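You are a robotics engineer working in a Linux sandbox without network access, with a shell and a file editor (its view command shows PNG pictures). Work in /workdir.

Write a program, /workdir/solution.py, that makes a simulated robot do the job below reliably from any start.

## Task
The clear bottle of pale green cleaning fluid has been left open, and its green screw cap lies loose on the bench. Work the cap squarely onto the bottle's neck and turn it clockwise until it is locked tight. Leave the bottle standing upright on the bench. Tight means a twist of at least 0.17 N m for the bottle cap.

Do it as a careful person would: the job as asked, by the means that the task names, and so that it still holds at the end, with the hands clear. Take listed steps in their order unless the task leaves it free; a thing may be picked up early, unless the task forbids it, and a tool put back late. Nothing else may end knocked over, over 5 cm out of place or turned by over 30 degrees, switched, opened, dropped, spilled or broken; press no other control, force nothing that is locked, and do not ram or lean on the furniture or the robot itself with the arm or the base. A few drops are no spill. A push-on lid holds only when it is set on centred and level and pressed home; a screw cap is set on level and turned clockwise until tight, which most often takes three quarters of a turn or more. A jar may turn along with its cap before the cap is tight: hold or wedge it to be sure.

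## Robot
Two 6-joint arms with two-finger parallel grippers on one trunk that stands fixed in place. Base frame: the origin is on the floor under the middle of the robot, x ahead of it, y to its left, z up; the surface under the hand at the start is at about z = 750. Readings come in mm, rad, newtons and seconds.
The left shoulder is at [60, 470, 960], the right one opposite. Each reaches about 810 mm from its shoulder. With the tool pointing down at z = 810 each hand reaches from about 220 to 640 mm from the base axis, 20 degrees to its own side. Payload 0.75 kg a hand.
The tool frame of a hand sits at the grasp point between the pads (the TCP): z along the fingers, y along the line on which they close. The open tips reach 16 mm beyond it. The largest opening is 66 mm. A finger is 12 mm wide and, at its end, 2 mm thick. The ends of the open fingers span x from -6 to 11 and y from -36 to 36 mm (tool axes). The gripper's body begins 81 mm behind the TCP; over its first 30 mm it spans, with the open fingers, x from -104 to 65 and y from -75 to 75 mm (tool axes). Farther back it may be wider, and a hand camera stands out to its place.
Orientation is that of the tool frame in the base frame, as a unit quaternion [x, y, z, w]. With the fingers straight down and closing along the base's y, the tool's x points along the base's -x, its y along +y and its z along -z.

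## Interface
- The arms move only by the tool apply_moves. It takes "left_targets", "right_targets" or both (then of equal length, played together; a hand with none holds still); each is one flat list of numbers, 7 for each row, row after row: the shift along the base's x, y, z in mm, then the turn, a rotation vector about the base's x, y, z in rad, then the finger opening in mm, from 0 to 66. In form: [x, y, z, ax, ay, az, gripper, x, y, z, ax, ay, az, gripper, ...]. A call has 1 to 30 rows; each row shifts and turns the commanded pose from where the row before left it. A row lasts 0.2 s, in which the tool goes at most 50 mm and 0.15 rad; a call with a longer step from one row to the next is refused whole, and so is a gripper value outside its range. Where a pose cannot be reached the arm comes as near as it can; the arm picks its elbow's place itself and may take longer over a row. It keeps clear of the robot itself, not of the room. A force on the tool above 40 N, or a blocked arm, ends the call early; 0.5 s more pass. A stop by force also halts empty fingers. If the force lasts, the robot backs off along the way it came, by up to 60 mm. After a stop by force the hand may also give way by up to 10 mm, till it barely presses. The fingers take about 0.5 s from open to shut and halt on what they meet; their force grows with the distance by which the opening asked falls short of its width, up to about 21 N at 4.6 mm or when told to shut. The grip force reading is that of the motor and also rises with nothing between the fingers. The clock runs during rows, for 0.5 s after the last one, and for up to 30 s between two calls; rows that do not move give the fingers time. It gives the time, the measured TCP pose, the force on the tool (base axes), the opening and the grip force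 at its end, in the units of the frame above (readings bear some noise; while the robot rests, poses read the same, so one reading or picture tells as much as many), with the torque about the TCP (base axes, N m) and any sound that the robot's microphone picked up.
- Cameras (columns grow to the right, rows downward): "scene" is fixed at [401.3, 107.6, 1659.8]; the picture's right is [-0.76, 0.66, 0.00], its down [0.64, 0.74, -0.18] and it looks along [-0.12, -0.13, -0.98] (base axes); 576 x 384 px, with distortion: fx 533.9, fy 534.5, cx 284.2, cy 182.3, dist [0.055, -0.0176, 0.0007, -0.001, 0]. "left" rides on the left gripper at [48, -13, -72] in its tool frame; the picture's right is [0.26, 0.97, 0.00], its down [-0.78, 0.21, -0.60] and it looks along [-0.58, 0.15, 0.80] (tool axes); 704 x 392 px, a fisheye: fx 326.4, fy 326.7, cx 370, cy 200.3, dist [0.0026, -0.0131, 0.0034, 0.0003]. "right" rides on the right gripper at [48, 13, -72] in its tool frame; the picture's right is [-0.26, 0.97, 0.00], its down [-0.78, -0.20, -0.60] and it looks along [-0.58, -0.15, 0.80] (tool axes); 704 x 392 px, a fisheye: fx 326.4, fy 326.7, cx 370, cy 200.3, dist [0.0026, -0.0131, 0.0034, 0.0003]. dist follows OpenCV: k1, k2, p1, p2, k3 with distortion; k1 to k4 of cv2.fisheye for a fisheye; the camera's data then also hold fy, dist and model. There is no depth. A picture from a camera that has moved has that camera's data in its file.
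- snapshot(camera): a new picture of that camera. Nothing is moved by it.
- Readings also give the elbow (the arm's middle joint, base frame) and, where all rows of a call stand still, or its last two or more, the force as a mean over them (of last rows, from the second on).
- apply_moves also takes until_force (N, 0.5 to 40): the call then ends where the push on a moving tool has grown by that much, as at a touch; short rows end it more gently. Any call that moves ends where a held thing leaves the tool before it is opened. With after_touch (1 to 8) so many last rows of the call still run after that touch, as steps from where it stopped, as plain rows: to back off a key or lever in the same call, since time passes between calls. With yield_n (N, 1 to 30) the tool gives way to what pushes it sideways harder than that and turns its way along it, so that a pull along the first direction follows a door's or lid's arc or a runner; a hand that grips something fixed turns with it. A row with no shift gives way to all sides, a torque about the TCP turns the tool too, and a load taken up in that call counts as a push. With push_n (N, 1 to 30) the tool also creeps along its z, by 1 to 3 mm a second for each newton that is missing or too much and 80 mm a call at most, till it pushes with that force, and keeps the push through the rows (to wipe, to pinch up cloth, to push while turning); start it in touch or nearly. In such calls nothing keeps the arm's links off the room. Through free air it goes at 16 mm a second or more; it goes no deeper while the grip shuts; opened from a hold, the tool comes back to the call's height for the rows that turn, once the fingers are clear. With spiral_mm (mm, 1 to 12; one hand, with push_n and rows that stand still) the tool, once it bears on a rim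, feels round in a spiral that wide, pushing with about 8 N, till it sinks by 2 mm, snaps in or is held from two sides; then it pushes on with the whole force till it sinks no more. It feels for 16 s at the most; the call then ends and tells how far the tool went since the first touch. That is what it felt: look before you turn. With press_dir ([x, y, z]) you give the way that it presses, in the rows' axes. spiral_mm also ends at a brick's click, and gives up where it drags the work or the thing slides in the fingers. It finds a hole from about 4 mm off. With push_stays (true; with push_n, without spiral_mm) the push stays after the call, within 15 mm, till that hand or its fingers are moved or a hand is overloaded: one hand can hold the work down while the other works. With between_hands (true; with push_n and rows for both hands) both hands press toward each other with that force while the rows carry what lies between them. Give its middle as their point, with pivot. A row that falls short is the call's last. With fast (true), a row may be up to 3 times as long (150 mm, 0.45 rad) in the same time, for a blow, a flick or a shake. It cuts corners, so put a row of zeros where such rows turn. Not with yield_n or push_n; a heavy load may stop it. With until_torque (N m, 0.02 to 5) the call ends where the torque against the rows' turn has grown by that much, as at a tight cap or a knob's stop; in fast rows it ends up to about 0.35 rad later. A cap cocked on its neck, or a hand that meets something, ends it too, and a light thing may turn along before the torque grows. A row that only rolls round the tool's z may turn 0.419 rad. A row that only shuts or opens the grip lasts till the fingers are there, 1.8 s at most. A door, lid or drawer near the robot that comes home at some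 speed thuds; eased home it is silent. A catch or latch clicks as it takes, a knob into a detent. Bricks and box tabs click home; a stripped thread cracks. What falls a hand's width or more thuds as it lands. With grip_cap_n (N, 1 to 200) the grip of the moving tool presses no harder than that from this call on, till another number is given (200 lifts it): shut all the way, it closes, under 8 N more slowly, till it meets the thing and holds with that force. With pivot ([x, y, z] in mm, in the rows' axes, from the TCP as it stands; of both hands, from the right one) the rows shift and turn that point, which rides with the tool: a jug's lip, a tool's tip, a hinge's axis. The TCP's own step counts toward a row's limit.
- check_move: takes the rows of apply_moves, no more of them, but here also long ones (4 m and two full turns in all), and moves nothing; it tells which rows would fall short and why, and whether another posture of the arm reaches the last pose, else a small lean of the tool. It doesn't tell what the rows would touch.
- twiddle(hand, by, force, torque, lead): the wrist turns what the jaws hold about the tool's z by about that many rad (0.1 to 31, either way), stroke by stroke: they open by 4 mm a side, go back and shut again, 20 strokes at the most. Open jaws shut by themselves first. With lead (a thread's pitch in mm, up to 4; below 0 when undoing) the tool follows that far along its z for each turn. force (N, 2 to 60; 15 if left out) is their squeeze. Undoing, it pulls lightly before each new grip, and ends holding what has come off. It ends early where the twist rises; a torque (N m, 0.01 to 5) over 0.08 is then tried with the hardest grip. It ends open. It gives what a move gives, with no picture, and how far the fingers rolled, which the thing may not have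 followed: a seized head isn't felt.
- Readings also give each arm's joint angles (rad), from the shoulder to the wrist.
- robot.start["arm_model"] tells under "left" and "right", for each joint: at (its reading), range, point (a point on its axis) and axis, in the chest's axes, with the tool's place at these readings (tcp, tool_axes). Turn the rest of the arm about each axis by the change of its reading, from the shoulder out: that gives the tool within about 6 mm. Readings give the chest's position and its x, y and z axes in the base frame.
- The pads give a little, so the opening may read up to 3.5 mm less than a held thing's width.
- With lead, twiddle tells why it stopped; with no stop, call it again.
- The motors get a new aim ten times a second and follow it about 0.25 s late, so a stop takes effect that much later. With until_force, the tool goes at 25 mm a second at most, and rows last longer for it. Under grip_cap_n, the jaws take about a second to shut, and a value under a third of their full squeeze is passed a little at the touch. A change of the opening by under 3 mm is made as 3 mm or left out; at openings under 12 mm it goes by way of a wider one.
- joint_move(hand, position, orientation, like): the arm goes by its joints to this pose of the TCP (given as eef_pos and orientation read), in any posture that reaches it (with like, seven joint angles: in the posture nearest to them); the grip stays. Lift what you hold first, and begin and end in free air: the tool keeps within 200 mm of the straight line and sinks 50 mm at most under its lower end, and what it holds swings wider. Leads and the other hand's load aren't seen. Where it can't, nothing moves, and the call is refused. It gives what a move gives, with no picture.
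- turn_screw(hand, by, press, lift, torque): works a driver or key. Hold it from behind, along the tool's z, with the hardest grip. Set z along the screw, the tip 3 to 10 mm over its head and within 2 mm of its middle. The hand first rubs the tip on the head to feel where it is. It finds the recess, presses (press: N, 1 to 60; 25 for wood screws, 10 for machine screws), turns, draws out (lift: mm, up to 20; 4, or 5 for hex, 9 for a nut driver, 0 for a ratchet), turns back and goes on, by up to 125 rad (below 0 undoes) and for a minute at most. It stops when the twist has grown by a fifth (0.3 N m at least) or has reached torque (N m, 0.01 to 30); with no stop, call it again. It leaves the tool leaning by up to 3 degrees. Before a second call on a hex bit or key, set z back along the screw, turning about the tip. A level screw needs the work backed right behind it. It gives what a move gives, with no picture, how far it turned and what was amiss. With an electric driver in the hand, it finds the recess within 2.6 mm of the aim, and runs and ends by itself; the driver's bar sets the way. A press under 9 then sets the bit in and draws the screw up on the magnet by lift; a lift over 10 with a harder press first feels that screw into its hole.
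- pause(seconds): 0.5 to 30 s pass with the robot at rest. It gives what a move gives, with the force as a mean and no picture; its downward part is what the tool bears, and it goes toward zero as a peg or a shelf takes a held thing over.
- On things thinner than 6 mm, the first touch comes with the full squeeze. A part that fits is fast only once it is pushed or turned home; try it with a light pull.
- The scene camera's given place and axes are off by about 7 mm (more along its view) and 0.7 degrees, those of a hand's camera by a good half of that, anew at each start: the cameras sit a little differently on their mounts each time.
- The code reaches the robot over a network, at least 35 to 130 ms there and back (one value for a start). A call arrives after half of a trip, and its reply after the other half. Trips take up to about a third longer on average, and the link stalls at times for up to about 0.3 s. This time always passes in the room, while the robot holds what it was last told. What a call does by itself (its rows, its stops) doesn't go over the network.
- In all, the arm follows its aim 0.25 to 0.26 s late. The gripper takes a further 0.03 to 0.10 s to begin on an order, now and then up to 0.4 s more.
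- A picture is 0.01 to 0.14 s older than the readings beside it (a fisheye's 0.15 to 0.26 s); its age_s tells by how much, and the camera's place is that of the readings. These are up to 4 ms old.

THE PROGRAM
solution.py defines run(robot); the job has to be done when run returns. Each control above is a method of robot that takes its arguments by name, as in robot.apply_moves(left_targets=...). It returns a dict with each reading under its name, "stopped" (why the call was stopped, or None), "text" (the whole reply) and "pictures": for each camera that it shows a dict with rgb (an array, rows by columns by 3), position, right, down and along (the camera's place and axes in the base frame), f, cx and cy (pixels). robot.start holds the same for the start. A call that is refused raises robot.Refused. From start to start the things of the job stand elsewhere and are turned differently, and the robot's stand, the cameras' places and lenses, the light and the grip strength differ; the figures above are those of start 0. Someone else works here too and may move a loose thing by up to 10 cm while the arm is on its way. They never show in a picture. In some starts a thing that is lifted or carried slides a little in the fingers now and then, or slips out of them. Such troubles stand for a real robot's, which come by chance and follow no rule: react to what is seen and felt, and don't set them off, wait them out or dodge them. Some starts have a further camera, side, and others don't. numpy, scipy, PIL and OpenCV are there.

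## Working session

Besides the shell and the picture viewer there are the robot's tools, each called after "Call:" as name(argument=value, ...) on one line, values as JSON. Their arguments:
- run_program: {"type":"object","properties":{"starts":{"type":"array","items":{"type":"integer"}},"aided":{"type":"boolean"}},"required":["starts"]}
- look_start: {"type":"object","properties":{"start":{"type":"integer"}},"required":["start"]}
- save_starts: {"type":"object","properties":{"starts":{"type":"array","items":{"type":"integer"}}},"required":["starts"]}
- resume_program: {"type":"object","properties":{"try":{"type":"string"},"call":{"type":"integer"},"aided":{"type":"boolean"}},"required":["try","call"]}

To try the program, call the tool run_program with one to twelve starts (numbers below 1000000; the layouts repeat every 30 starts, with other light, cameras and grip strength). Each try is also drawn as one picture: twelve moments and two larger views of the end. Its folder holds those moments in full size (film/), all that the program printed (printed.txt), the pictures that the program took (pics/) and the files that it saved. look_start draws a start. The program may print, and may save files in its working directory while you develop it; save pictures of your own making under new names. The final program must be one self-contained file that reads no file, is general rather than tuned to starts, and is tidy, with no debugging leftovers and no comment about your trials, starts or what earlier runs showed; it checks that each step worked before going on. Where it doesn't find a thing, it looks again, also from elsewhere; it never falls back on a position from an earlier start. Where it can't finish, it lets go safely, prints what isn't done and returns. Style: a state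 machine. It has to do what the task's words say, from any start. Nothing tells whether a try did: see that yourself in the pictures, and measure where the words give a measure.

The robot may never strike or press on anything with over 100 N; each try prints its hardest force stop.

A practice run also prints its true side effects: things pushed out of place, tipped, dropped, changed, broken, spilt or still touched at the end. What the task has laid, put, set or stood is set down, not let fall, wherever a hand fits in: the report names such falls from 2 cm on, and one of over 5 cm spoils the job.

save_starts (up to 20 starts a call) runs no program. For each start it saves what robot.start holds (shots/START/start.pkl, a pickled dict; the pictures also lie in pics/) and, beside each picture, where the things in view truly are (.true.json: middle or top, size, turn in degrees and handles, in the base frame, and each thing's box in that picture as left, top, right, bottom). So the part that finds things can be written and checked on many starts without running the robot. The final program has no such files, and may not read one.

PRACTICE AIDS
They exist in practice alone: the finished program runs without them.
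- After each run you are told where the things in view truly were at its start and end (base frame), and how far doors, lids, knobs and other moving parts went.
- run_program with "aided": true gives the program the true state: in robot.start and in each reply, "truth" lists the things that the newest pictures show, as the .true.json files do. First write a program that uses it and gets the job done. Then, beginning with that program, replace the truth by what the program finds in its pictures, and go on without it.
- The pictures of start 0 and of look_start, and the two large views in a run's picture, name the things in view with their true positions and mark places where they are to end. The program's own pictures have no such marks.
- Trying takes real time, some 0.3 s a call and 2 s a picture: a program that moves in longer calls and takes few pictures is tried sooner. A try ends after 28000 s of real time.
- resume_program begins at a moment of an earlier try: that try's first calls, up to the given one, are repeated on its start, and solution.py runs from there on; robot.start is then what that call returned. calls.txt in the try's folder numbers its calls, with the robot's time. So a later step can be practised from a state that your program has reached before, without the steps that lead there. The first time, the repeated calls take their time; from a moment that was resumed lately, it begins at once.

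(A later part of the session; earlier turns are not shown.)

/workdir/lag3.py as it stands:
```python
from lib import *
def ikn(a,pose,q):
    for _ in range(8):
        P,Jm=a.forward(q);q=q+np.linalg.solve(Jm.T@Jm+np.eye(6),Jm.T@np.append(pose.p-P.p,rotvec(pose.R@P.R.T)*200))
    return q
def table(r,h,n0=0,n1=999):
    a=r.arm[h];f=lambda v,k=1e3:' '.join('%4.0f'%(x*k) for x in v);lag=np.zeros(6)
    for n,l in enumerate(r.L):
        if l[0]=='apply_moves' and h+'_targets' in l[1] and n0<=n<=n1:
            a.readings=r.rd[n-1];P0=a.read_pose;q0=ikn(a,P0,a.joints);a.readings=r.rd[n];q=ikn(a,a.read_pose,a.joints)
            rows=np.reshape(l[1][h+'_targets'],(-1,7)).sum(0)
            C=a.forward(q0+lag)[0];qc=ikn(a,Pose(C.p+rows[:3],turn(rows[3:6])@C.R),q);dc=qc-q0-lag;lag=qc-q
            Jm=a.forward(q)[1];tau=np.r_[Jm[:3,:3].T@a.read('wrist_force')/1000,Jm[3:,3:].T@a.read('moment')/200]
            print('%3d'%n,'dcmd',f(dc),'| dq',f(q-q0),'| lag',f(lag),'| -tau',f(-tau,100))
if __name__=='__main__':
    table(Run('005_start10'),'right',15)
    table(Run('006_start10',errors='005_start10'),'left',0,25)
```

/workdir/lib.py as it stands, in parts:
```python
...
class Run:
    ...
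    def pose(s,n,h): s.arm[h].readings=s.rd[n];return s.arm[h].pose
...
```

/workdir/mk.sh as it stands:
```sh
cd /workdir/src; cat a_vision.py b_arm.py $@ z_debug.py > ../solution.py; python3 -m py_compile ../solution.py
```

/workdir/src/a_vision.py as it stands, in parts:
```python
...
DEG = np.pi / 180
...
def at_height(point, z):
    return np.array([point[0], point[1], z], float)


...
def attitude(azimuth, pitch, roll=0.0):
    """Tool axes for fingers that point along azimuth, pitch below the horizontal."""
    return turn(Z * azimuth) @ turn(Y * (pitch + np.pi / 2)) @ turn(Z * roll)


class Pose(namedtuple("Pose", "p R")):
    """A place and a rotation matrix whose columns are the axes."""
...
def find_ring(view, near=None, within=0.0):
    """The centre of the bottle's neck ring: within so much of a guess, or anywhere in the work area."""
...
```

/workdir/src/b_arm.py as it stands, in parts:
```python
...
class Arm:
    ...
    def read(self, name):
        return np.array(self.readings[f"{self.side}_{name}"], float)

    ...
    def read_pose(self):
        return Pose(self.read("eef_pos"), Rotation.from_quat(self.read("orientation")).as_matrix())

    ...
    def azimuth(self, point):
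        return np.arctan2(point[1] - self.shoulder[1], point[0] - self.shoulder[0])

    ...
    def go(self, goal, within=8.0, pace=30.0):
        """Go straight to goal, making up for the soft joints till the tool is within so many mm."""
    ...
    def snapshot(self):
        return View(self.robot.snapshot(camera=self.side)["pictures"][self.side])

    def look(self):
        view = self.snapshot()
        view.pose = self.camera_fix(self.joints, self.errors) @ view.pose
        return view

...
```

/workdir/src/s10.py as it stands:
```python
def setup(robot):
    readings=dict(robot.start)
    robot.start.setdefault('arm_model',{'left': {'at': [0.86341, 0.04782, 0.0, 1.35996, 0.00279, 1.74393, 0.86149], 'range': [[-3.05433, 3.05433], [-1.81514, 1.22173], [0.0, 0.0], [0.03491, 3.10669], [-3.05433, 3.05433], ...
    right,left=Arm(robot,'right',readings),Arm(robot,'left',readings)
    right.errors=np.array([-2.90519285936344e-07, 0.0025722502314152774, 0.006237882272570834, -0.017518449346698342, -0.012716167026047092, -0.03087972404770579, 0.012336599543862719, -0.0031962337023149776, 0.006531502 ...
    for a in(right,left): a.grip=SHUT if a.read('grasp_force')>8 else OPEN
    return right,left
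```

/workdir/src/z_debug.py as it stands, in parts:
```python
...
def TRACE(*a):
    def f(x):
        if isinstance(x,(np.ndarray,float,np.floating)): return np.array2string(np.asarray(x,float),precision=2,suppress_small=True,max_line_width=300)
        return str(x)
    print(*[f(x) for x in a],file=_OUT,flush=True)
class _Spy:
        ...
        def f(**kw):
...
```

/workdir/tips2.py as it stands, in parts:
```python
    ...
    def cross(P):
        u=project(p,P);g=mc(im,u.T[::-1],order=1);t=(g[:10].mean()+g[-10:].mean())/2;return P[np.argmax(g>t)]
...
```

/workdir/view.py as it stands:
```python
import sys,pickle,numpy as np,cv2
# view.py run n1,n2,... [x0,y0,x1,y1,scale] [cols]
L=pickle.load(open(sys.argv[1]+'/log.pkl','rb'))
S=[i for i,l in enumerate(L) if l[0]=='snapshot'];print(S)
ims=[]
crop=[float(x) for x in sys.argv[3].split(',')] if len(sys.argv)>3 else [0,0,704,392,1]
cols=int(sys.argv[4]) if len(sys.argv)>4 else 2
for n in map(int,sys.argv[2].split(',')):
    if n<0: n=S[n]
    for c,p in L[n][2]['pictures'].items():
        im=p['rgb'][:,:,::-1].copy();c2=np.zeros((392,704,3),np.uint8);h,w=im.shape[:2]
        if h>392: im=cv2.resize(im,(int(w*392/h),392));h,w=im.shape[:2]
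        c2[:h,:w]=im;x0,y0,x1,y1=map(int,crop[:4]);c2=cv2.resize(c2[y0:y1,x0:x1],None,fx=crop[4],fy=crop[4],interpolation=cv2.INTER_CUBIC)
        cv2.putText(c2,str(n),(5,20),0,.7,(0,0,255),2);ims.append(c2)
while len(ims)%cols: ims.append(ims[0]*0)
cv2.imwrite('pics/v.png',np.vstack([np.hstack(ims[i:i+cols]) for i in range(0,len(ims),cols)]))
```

```bash
cd /workdir; python3 - <<'E'
s=open('lag3.py').read()
s=s.replace("tau=np.r_[Jm[:3,:3].T@a.read('wrist_force')/1000,","Jw=Jm[:3,:3]+np.cross(Jm[3:,:3].T/200,-199.7*a.read_pose.R[:,2]).T;tau=np.r_[Jw.T@a.read('wrist_force')/1000+Jm[3:,:3].T@a.read('moment')/200,")
s=s.replace("f(dc),'| dq',f(q-q0),'| lag',f(lag),'| -tau',f(-tau,100)","f(dc[:3]),'| dq',f((q-q0)[:3]),'| lag',f(lag[:3]),'| -tau',f(-tau[:3],100)")
open('lag3.py','w').write(s)
E
python3 lag3.py
```

```text
 15 dcmd -168 -297  419 | dq -152 -269  407 | lag  -15  -28   12 | -tau  -29 -295  199
 30 dcmd   48  446 -250 | dq   40  424 -241 | lag   -7   -5    3 | -tau   89  216 -233
 32 dcmd    8  235 -294 | dq    7  242 -306 | lag   -7  -12   15 | -tau   39  184 -226
 33 dcmd   -1   -7   10 | dq    0    0   -1 | lag   -8  -19   25 | -tau   16  188  -60
 34 dcmd   -1   -7   10 | dq    0    1    2 | lag   -9  -27   34 | -tau   10   57   50
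 36 dcmd   -2   43   54 | dq   -0   26   55 | lag  -10  -10   33 | -tau  -66  224  172
 37 dcmd   -1   17   -2 | dq    0   18    3 | lag  -11  -10   28 | -tau   -7  249   20
 38 dcmd   -1   -1   -4 | dq    0    2   -2 | lag  -13  -13   26 | -tau  -41  159  -71
 39 dcmd   -2   -3   -2 | dq   -2   -0   -3 | lag  -12  -16   27 | -tau   -9  202 -216
 41 dcmd    2   38    4 | dq    0   34   -0 | lag  -11  -12   31 | -tau    2  242   41
 42 dcmd    2    4    3 | dq   -0    4    1 | lag   -9  -11   33 | -tau   24  194  115
 43 dcmd    2    0    2 | dq    0    0    3 | lag   -7  -11   32 | -tau   72  197  182
 44 dcmd    2   12   -1 | dq    2   10    1 | lag   -6   -9   30 | -tau    2  196  115
 45 dcmd    0    2   -2 | dq    0    1    1 | lag   -6   -9   28 | -tau   79  372  136
 46 dcmd    0    0   -2 | dq    0    1   -1 | lag   -6   -9   26 | -tau   21  462  254
 48 dcmd    0   -0    0 | dq   -0   -1    1 | lag   -6   -9   26 | -tau   35  431  -65
 50 dcmd    0  -38   -3 | dq   -0    0   -2 | lag   -6  -46   25 | -tau   48 -233  -92
 51 dcmd    0  -35   -5 | dq    2  -23    0 | lag   -7  -58   20 | -tau   84 -428 -214
 52 dcmd -114 -367  580 | dq -103 -378  572 | lag  -17  -47   28 | -tau  -33 -322  167
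 53 dcmd   -8   16   25 | dq   -9   -1   35 | lag  -16  -31   18 | -tau   -3 -248  169
  2 dcmd    4   23  -92 | dq    5   23  -94 | lag   -1   -0    1 | -tau  -22  186 -193
  4 dcmd   -1   15  -55 | dq   -2   15  -56 | lag   -1    1    2 | -tau   38  155 -195
  6 dcmd    1   15  -45 | dq    1   12  -42 | lag   -1    3   -0 | -tau  -28  202 -165
  8 dcmd   -0   10  -26 | dq    0   15  -27 | lag   -1   -2    1 | -tau   38  201 -193
 10 dcmd   -0    0    0 | dq    1    1   -2 | lag   -3   -3    3 | -tau   38  137 -198
 12 dcmd   -0  -46   11 | dq   -2  -13   -1 | lag   -1  -36   15 | -tau  -11 -314  138
 13 dcmd    2  -33   11 | dq   -1  -17   12 | lag    2  -51   13 | -tau   50 -458  147
 14 dcmd    3  -15   -2 | dq    5  -16    0 | lag    1  -50   11 | -tau   48 -504   57
 16 dcmd   94   47 -119 | dq   92   11 -106 | lag    3  -14   -3 | -tau   33   98 -261
 17 dcmd    3   32  -12 | dq    4   29   -9 | lag    2  -11   -5 | -tau   25   90 -264
 19 dcmd   84   60 -148 | dq   85   61 -151 | lag    1  -12   -2 | -tau   16   95 -259
 21 dcmd   78   72 -174 | dq   81   74 -176 | lag   -2  -14   -1 | -tau   -1   71 -258
 23 dcmd   -2   36   -9 | dq   -2   35  -12 | lag   -2  -13    3 | -tau  -21  199 -170
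 24 dcmd   -1    1    3 | dq   -2    1   -1 | lag   -1  -13    7 | -tau  -60  156 -119
 25 dcmd    1   -0    4 | dq    2   -1    0 | lag   -2  -12   10 | -tau   -4  122   38
```

```bash
cd /workdir; tail -8 runs/006_start10/calls.txt; cat > src/e4.py <<'E'
def run(robot):
    right,left=setup(robot)
    ring=at_height(left.pose.p,908)
    R=attitude(right.azimuth(ring),90*DEG,-20*DEG)
    right.go(Pose(at_height(right.pose.p,985),R))
    right.go(Pose(at_height(ring,995),R),3)
    ring=find_ring(right.look(),ring,20)
    for z in(970,955,945):
        right.go(Pose(at_height(ring-R[:,0]*1.5,z),R),2,10)
        TRACE(right.pose.p)
        find_ring(right.look(),ring,6)
    left.look();robot.snapshot(camera='side')
E
sh mk.sh s10.py e4.py
```

```text
81 94.3 s apply_moves
82 95.3 s apply_moves
83 96.3 s apply_moves
84 97.4 s apply_moves
85 98.4 s apply_moves
86 99.4 s apply_moves
87 100.4 s apply_moves
88 100.5 s snapshot
```

Call:
resume_program(try="006_start10", call=83, aided=true)

```text
start 10: the program ran to its end; ended at 113 s after 17 calls; force stops 0; side effects: fluid bottle is still touched; fluid bottle/cap is still touched; picture: runs/007_start10/film.png
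truly, at the start (base frame, mm): cleaning fluid bottle middle [435.0, 100.0, 839.0], turned -113.0 degrees; bottle cap middle [420.0, -100.0, 758.0], turned -90.0 degrees; fan rotor middle [547.0, 360.0, 1156.0], turned to -0.2 degrees (shut 0.0, open 360.0); tilting fan head middle [547.0, 389.0, 1157.0], turned to -0.0 degrees (shut 0.0, open 30.0); speaker module middle [642.0, -127.0, 789.0], turned -88.0 degrees; opened phone middle [692.0, -106.0, 789.0], turned -88.0 degrees; table fan middle [551.0, 424.0, 935.0], turned -90.0 degrees
truly, at the end (base frame, mm): cleaning fluid bottle middle [379.0, -74.0, 839.0], turned -128.0 degrees; bottle cap middle [377.0, -73.0, 939.0], turned 12.0 degrees; speaker module middle [642.0, -127.0, 789.0], turned -88.0 degrees; opened phone middle [692.0, -106.0, 789.0], turned -88.0 degrees; logic board middle [702.0, -114.0, 788.0], turned -88.0 degrees; speaker module middle [649.0, 156.0, 800.0], turned -85.0 degrees; speaker module middle [662.0, 151.0, 793.0], turned -81.0 degrees; curved tweezers middle [719.0, -239.0, 787.0], turned -5.0 degrees; tweezer arm middle [709.0, -236.0, 792.0], turned to 3.2 degrees (shut 0.0, open 3.0); rear camera middle [753.0, -124.0, 789.0], turned -88.0 degrees; repair mat middle [750.0, -100.0, 786.0], turned -88.0 degrees; lap desk middle [767.0, -72.0, 766.0], turned -90.0 degrees; connector plate middle [775.0, -42.0, 786.0], turned -87.0 degrees; logic board middle [707.0, 173.0, 799.0], turned -85.0 degrees; opened phone middle [697.0, 180.0, 800.0], turned -85.0 degrees; right folding leg middle [768.0, -187.0, 760.0], turned to 0.1 degrees (shut 0.0, open 102.0)
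truly, parts that move: fan rotor turns from 0 (shut) to 360 (open) degrees: -0.2 at the start, -0.2 to -0.2 on the way, -0.2 at the end; tilting fan head turns from 0 (shut) to 30 (open) degrees: -0 at the start, -0 to -0 on the way, -0 at the end; fan dial turns from 0 (shut) to 120 (open) degrees: 0 at the start, 0 to 0 on the way, 0 at the end; tweezer arm turns from 0 (shut) to 3 (open) degrees: 3.2 at the start, 3.2 to 3.2 on the way, 3.2 at the end; lamp switch turns from -12 (shut) to 12 (open) degrees: 12 at the start, 12 to 12 on the way, 12 at the end; left folding leg turns from 0 (shut) to 102 (open) degrees: 0.1 at the start, 0.1 to 0.1 on the way, 0.1 at the end; right folding leg turns from 0 (shut) to 102 (open) degrees: 0.1 at the start, 0.1 to 0.1 on the way, 0.1 at the end
```

```bash
cd /workdir; cat runs/007_start10/out.txt | cut -c1-170;  python3 view.py runs/007_start10 -6,-5,-4,-3,-2,-1
```

```text
#1 apply r 16r [-1.6 -0.2 179.3] [-0.1 -1.0 102.3] > [369.9 -217.2 980.9] q7 -0.55 F [-0.3 -1.2 -8.7] M [0.25 -0.18 -0.07] w 32.4 32.9 t 100.2 
#2 apply r 6r [1.8 146.6 17.3] [0.6 -3.3 0.6] > [371.5 -71.4 1011.2] q7 -0.32 F [-14.8 -21.1 -9.2] M [0.34 -0.14 0.05] w 32.4 32.8 t 102. 
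#3 apply r 2r [0.2 0.8 -13.0] [-1.2 1.6 -0.4] > [372.2 -69.5 997.7] q7 -0.32 F [-9.2 -11.9 -2.4] M [-0.11 -0.05 0.01] w 32.4 32.8 t 103. 
#4 snap right ('bottle', [379.0, -74.0, 839.0], -128.0, 1) ('le cap', [372.0, -71.0, 989.0], 12.0, 0)
ring [381.45 -74.41 910.47] 0.48 0.44
#5 apply r 4r [6.2 -2.3 -24.5] [0.2 0.1 -0.1] > [379.9 -70.7 978.2] q7 -0.33 F [2.7 4.6 6.6] M [-0.32 0.13 -0.01] w 32.4 32.7 t 104.7 
#6 apply r 2r [-1.5 -1.1 -5.0] [-0.1 0.4 0.2] > [378.6 -71.7 970.5] q7 -0.34 F [3.2 4.8 5.2] M [-0.21 -0.02 -0.06] w 32.4 33. t 105.7 
#7 apply r 2r [-0.2 -0.1 2.7] [-0.0 0.0 -0.2] > [377.3 -73.1 970.4] q7 -0.33 F [-12.7 -15.4 -4.8] M [0.16 -0.32 0.05] w 32.4 33.3 t 106.7 
#8 apply r 2r [1.1 1.3 2.8] [0.4 -0.4 -0.0] > [378.7 -71.7 972.4] q7 -0.33 F [-6.3 -7.0 -0.6] M [-0.19 0.28 0.02] w 32.4 32.5 t 107.8 
[382.17 -72.94 969.16]
#9 snap right ('bottle', [379.0, -74.0, 839.0], -128.0, 1) ('le cap', [378.0, -73.0, 964.0], 12.0, 1)
ring [382.35 -73.62 908.26] 0.41 0.39
#10 apply r 3r [-0.2 0.0 -14.2] [-0.1 -0.3 -0.1] > [379.9 -70.3 962.5] q7 -0.33 F [4.1 5.6 6.5] M [-0.18 0.31 0.01] w 32.4 32.7 t 109.1 
#11 apply r 2r [-1.4 -1.4 -4.3] [-0.6 0.2 0.0] > [379.0 -72.5 958.0] q7 -0.33 F [5.9 5.3 5.8] M [-0.21 0.31 0.06] w 32.4 32.8 t 110.2 
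[382.43 -73.84 954.79]
#12 snap right ('bottle', [379.0, -74.0, 839.0], -128.0, 1) ('le cap', [379.0, -74.0, 949.0], 12.0, 0)
ring [382.72 -73.18 901.82] 0.38 0.36
#13 apply r 2r [-0.4 0.9 -9.8] [0.1 0.1 -0.1] > [377.5 -71.7 950.5] q7 -0.32 F [3.8 3.6 6.3] M [-0.19 0.3 0.07] w 32.4 32.5 t 111.3 
#14 apply r 2r [1.1 0.1 -2.3] [-0.0 0.2 0.4] > [377.5 -71.2 947.5] q7 -0.33 F [-2.7 -2.4 3.7] M [-0.29 0.09 0.0] w 32.4 32.8 t 112.4 
[380.86 -72.58 944.3 ]
#15 snap right ('bottle', [379.0, -74.0, 839.0], -128.0, 1) ('le cap', [377.0, -73.0, 939.0], 12.0, 0)
ring [382.95 -74.41 901.47] 0.17 0.
#16 snap left ('bottle', [379.0, -74.0, 839.0], -128.0, 1) ('le cap', [377.0, -73.0, 939.0], 12.0, 0)
#17 snap side ('bottle', [379.0, -74.0, 839.0], -128.0, 1) ('le cap', [377.0, -73.0, 939.0], 12.0, 0)
cpu 1.09
[4, 9, 12, 15, 16, 17]
```

View /workdir/pics/v.png

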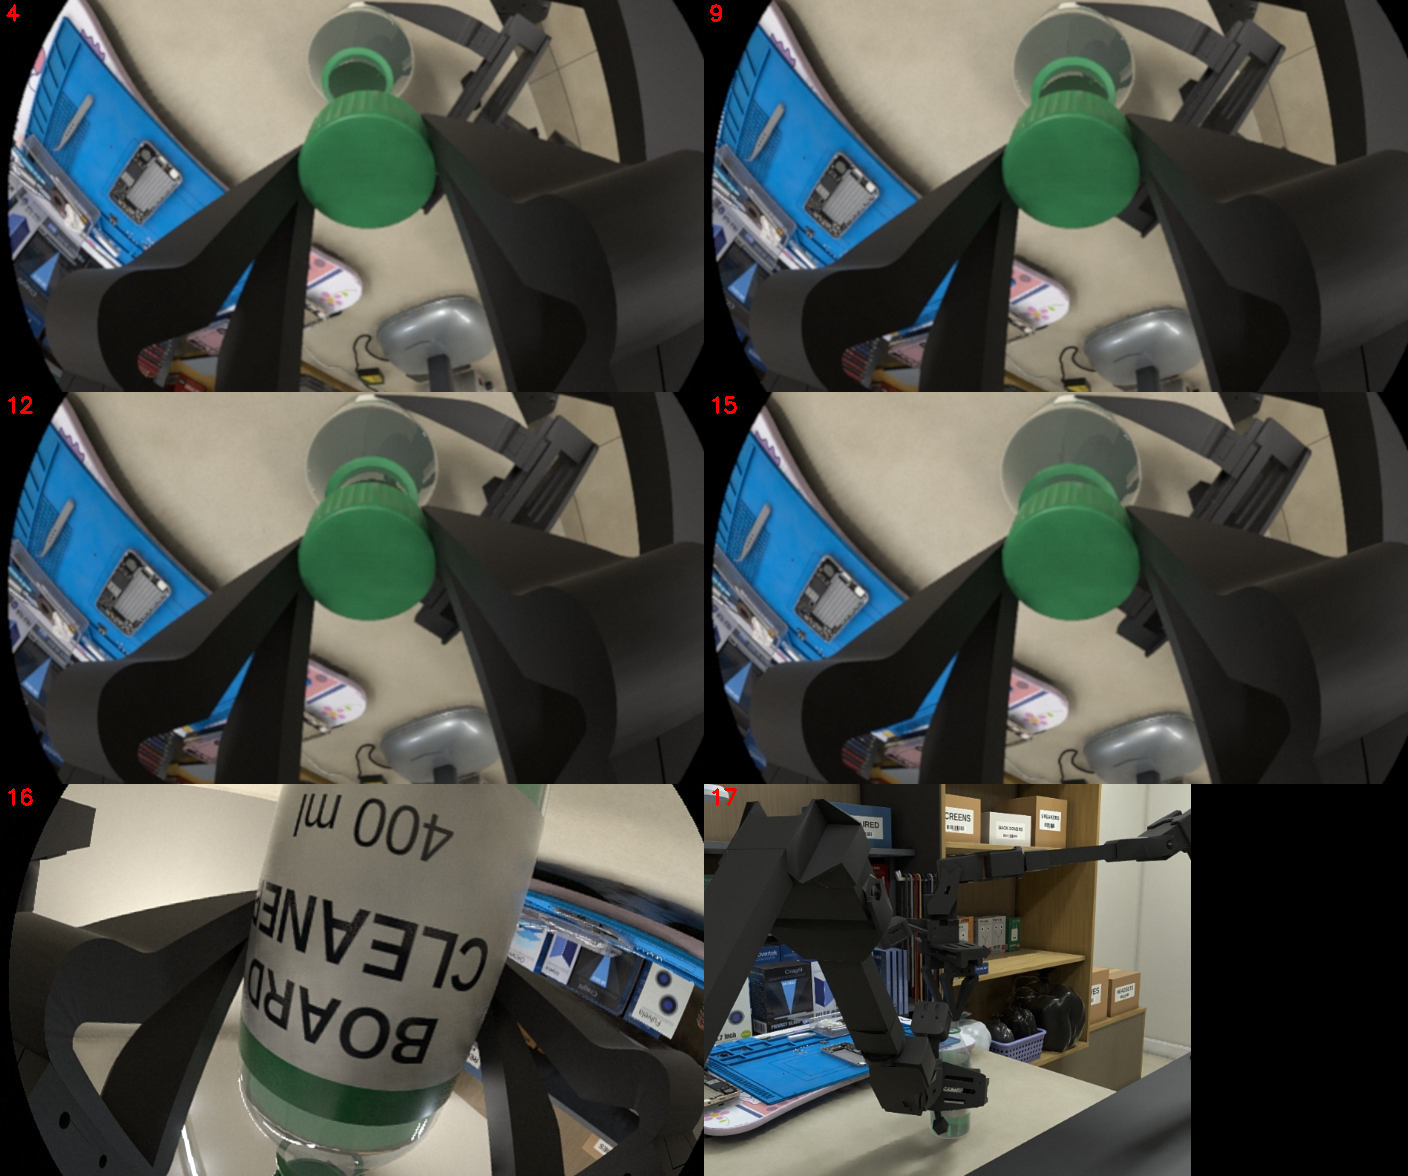

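```bash
cd /workdir && ls && ls src runs && cat mk.sh && cat src/a_vision.py
```

```text
__pycache__
base.py
camerr.py
crop.py
e1.py
fit.py
geo.py
lag.py
lag2.py
lag3.py
lib.py
mk.sh
mont.py
pics
runs
sfm.py
shots
solution.py
src
start0
summ.py
t1.py
t2.py
t3.py
tips.py
tips2.py
view.py
runs:
003_start0
004_start0
004_start16
004_start3
005_start10
006_start10
007_start10

src:
a_vision.py
b_arm.py
e2.py
e3.py
e4.py
s10.py
z_debug.py
cd /workdir/src; cat a_vision.py b_arm.py $@ z_debug.py > ../solution.py; python3 -m py_compile ../solution.py
"""Screw the loose green cap onto the bottle of cleaning fluid."""
from collections import namedtuple
from itertools import combinations

import cv2
import numpy as np
from scipy.ndimage import map_coordinates
from scipy.optimize import least_squares
from scipy.spatial.transform import Rotation

# Lengths are in mm, angles in rad, forces in N and torques in N m.
BENCH_Z = 750.0
CAP_RADIUS, CAP_HEIGHT = 17.0, 16.0
BOTTLE_RADIUS, BOTTLE_HEIGHT = 32.0, 178.0
RING_RADIUS, RING_HEIGHT = 15.25, 158.0      # the green ring under the neck
OPEN, SHUT = 66.0, 0.0
TIP_REACH = 16.0

X, Y, Z = np.eye(3)
DEG = np.pi / 180


# ---------------------------------------------------------------- geometry

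def norm(v):
    return np.linalg.norm(v, axis=-1)


def unit(v):
    return v / np.maximum(norm(v), 1e-9)[..., None]


def turn(rotvec):
    return Rotation.from_rotvec(rotvec).as_matrix()


def rotvec(matrix):
    return Rotation.from_matrix(matrix).as_rotvec()


def angle(a, b):
    return float(np.arccos(np.clip(unit(a) @ unit(b), -1, 1)))


def align(a, b):
    """The smallest turn that takes direction a to direction b."""
    return turn(unit(np.cross(a, b)) * angle(a, b))


def at_height(point, z):
    return np.array([point[0], point[1], z], float)


def spokes(axis, count):
    """Unit vectors spread evenly round an axis."""
    u = unit(np.cross(axis, Y if abs(axis[1]) < 0.9 else X))
    a = np.arange(count)[:, None] * 2 * np.pi / count
    return np.cos(a) * u + np.sin(a) * np.cross(axis, u)


def attitude(azimuth, pitch, roll=0.0):
    """Tool axes for fingers that point along azimuth, pitch below the horizontal."""
    return turn(Z * azimuth) @ turn(Y * (pitch + np.pi / 2)) @ turn(Z * roll)


class Pose(namedtuple("Pose", "p R")):
    """A place and a rotation matrix whose columns are the axes."""

    def __matmul__(self, other):
        return Pose(self.at(other.p), self.R @ other.R)

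    def at(self, local):
        return self.p + np.asarray(local, float) @ self.R.T

    def inverse(self):
        return Pose(-self.p @ self.R, self.R.T)

    def shifted(self, shift):
        return Pose(self.p + shift, self.R)


# ------------------------------------------------------------------ vision

class View:
    """A picture together with its camera's lens and pose."""

    def __init__(self, picture):
        axes = np.array([picture["right"], picture["down"], picture["along"]]).T
        self.pose = Pose(np.array(picture["position"], float), turn(rotvec(axes)))
        self.focal = np.array([picture["f"], picture.get("fy", picture["f"])])
        self.centre = np.array([picture["cx"], picture["cy"]])
        self.dist = np.array(picture.get("dist", np.zeros(5)), float)
        self.fisheye = picture.get("model") == "fisheye"
        self.rgb = np.ascontiguousarray(picture["rgb"], np.uint8)
        smooth = cv2.GaussianBlur(self.rgb.astype(np.float32), (0, 0), 0.7)
        r, g, b = np.moveaxis(smooth + 8, 2, 0)
        self.light = smooth.max(2)
        self.green = np.log(g / np.maximum(r, b))

    def _distort(self, xy):
        k = self.dist
        r2 = (xy ** 2).sum(-1, keepdims=True)
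        if self.fisheye:
            return xy * (1 + r2 * (k[0] + r2 * (k[1] + r2 * (k[2] + r2 * k[3]))))
        skew = k[[3, 2]]
        return xy * (1 + r2 * (k[0] + r2 * (k[1] + r2 * k[4])) + 2 * (xy @ skew)[..., None]) + r2 * skew

    def project(self, points):
        local = self.pose.inverse().at(points)
        xy, depth = local[..., :2], local[..., 2]
        if self.fisheye:
            xy = unit(xy) * np.arctan2(norm(xy), depth)[..., None]
        else:
            xy = xy / np.maximum(depth, norm(xy))[..., None]
        return self._distort(xy) * self.focal + self.centre

    def bearings(self, pixels):
        """Sight lines through pixels, in the camera's axes."""
        xy = goal = (np.asarray(pixels, float) - self.centre) / self.focal
        for _ in range(8):
            xy = xy + goal - self._distort(xy)
        r = norm(xy)[..., None]
        if self.fisheye:
            return np.concatenate([unit(xy) * np.sin(r), np.cos(r)], -1)
        return unit(np.concatenate([xy, np.ones_like(r)], -1))

    def on_plane(self, pixels, z):
        rays = self.bearings(pixels) @ self.pose.R.T
        length = (z - self.pose.p[2]) / (rays[..., 2] + 1e-9)
        return self.pose.p + rays * np.where(length > 0, length, 1e5)[..., None]

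    @staticmethod
    def sample(image, pixels):
        """Image values at pixels; NaN outside the picture."""
        return map_coordinates(image, [pixels[..., 1], pixels[..., 0]], order=1, cval=np.nan)


def edge_offsets(profiles, steps, contrast):
    """Where each profile passes half way from its first level to its last; NaN if it doesn't."""
    first, last = profiles[:, :3].mean(1), profiles[:, -3:].mean(1)
    found = np.full(len(profiles), np.nan)
    for i in np.flatnonzero(last - first > contrast):
        rise = profiles[i] - (first[i] + last[i]) / 2
        k = int(np.argmin(np.cumsum(rise)[:-1]))
        found[i] = np.interp(0, rise[k:k + 2], steps[k:k + 2])
    return found


def in_work_area(points):
    x, y = points[..., 0], points[..., 1]
    return (x > 190) & (x < 640) & (np.abs(y) < 420)


def outward_normals(outline):
    """Normals of a closed, convex line of pixels."""
    tangent = np.roll(outline, -1, -2) - np.roll(outline, 1, -2)
    normal = unit(tangent[..., ::-1] * [1, -1])
    side = (normal * (outline - outline.mean(-2, keepdims=True))).sum(-1, keepdims=True)
    return normal * np.sign(side)


def ring_scores(view, centres):
    """How much of a thin green line is seen where rings with these centres would be."""
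    outline = view.project(centres[:, None] + RING_RADIUS * spokes(Z, 24))
    gap = np.maximum(4.0 * view.focal[0] / norm(centres - view.pose.p), 2.2)
    aside = outward_normals(outline) * gap[:, None, None]
    on, inside, outside = (view.sample(view.green, outline + s * aside) for s in (0, -1, 1))
    return np.nan_to_num(np.clip((on - np.maximum(inside, outside)) / 0.1, -0.3, 1)).mean(1)


def fit_ring(view, centre, height_spread):
    """Refine a ring's centre on the crest of its green line; also give the share of it seen."""
    start, circle = centre, RING_RADIUS * spokes(Z, 72)
    for reach in (6.0, 4.0, 4.0):
        scale = view.focal[0] / norm(centre - view.pose.p)
        outline = view.project(centre + circle)
        normal = outward_normals(outline)
        steps = np.linspace(-1, 1, 33) * max(reach * scale, 3.0)
        lines = view.sample(view.green, outline[:, None] + steps[:, None] * normal[:, None])
        lines = np.nan_to_num(lines - np.maximum(lines[:, :1], lines[:, -1:]))
        seen = lines.max(1) > 0.06
        if seen.sum() < 12:
            return centre, 0.0
        weight = np.maximum(lines - lines.max(1, keepdims=True) / 2, 0)[seen]
        crest = outline[seen] + normal[seen] * (weight @ steps / weight.sum(1))[:, None]
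        noise = max(0.3 * scale, 0.4)

        def misses(c):
            off = ((view.project(c + circle[seen]) - crest) * normal[seen]).sum(1)
            return np.append(off / noise, [(c[2] - start[2]) / height_spread] * 9)

        fit = least_squares(misses, centre, loss="cauchy")
        centre = fit.x
    return centre, (np.abs(fit.fun[:-9]) < 2.5).sum() / len(circle)


def find_ring(view, near=None, within=0.0):
    """The centre of the bottle's neck ring: within so much of a guess, or anywhere in the work area."""
    if near is None:
        rows, columns = np.nonzero(cv2.dilate((view.green > 0.12).astype(np.uint8), np.ones((25, 25))))
        centres = view.on_plane(np.stack([columns, rows], 1), BENCH_Z + RING_HEIGHT)
        centres = centres[in_work_area(centres)]
    else:
        side = np.arange(-within, within + 1, 1.5)
        levels = np.arange(-9, 10, 3) if view.fisheye else [0]
        centres = near + np.stack(np.meshgrid(side, side, levels), -1).reshape(-1, 3)
    if not len(centres):
        return None
    scores = np.concatenate([ring_scores(view, c) for c in np.array_split(centres, len(centres) // 5000 + 1)])
    centre, share = fit_ring(view, centres[np.argmax(scores)], 10.0 if view.fisheye else 0.5)
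    TRACE("ring", centre, scores.max(), share)
    return centre if scores.max() > 0.25 and share > 0.35 else None


Cap = namedtuple("Cap", "centre axis")      # the axis points from the mouth to the top


def cap_outline(view, cap):
    rim = CAP_RADIUS * spokes(cap.axis, 48)
    points = cap.centre + np.concatenate([rim + s * cap.axis * CAP_HEIGHT / 2 for s in (-1, 1)])
    pixels = view.project(points)
    return pixels[cv2.convexHull(pixels.astype(np.float32), returnPoints=False)[:, 0]]


def distances_outside(outline, pixels):
    normal = unit((np.roll(outline, -1, 0) - outline)[:, ::-1] * [1, -1])
    return ((pixels[:, None] - outline) * normal).sum(2).max(1)


def green_patches(view):
    """Edge pixels of each solid green patch, without the edges that fingers or the frame cut."""
    mask = cv2.morphologyEx((view.green > 0.2).astype(np.uint8), cv2.MORPH_OPEN, np.ones((5, 5)))
    for contour in cv2.findContours(mask, cv2.RETR_EXTERNAL, cv2.CHAIN_APPROX_NONE)[0]:
        if len(contour) < 25:
            continue
        border = contour[::len(contour) // 120 + 1, 0].astype(float)
        middle = border.mean(0)
        normal, steps = unit(border - middle), np.linspace(-4, 4, 17)
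        lines = border[:, None] + steps[:, None] * normal[:, None]
        offsets = edge_offsets(-view.sample(view.green * (view.light + 8), lines), steps, 5)
        free = np.isfinite(offsets) & (view.sample(view.light, lines[:, -1]) > 0.55 * view.sample(view.light, lines[:, 0]))
        if free.sum() >= 15:
            yield middle, cv2.contourArea(contour), (border + offsets[:, None] * normal)[free]


def fit_cap(view, edge, guess, spread, tilt_spread):
    """Fit the cap's silhouette to edge pixels; also give the share of them that lie on it."""
    noise = max(0.2 * view.focal[0] / norm(guess.centre - view.pose.p), 0.4)
    across = spokes(guess.axis, 4)[:2]

    def cap_for(x):
        return Cap(guess.centre + x[:3] * spread, unit(guess.axis + x[3:] @ across * tilt_spread))

    def misses(x):
        return np.append(distances_outside(cap_outline(view, cap_for(x)), edge) / noise, np.tile(x, 4))

    fit = least_squares(misses, np.zeros(5), loss="soft_l1", max_nfev=40)
    return cap_for(fit.x), float((np.abs(fit.fun[:len(edge)]) < 2.5).mean())


def find_cap(view, bench_z):
    best, best_share = None, 0.7
    for middle, area, edge in green_patches(view):
        centre = view.on_plane(middle, bench_z + CAP_HEIGHT / 2)
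        if not in_work_area(centre):
            continue
        guess = Cap(centre, Z)
        if not 0.5 < area / cv2.contourArea(cap_outline(view, guess).astype(np.float32)) < 1.5:
            continue
        cap, share = fit_cap(view, edge, guess, np.array([50, 50, 10.0 if view.fisheye else 1.0]), 0.005)
        TRACE("cap", cap.centre, share)
        if share > best_share:
            best, best_share = cap, share
    return best
```

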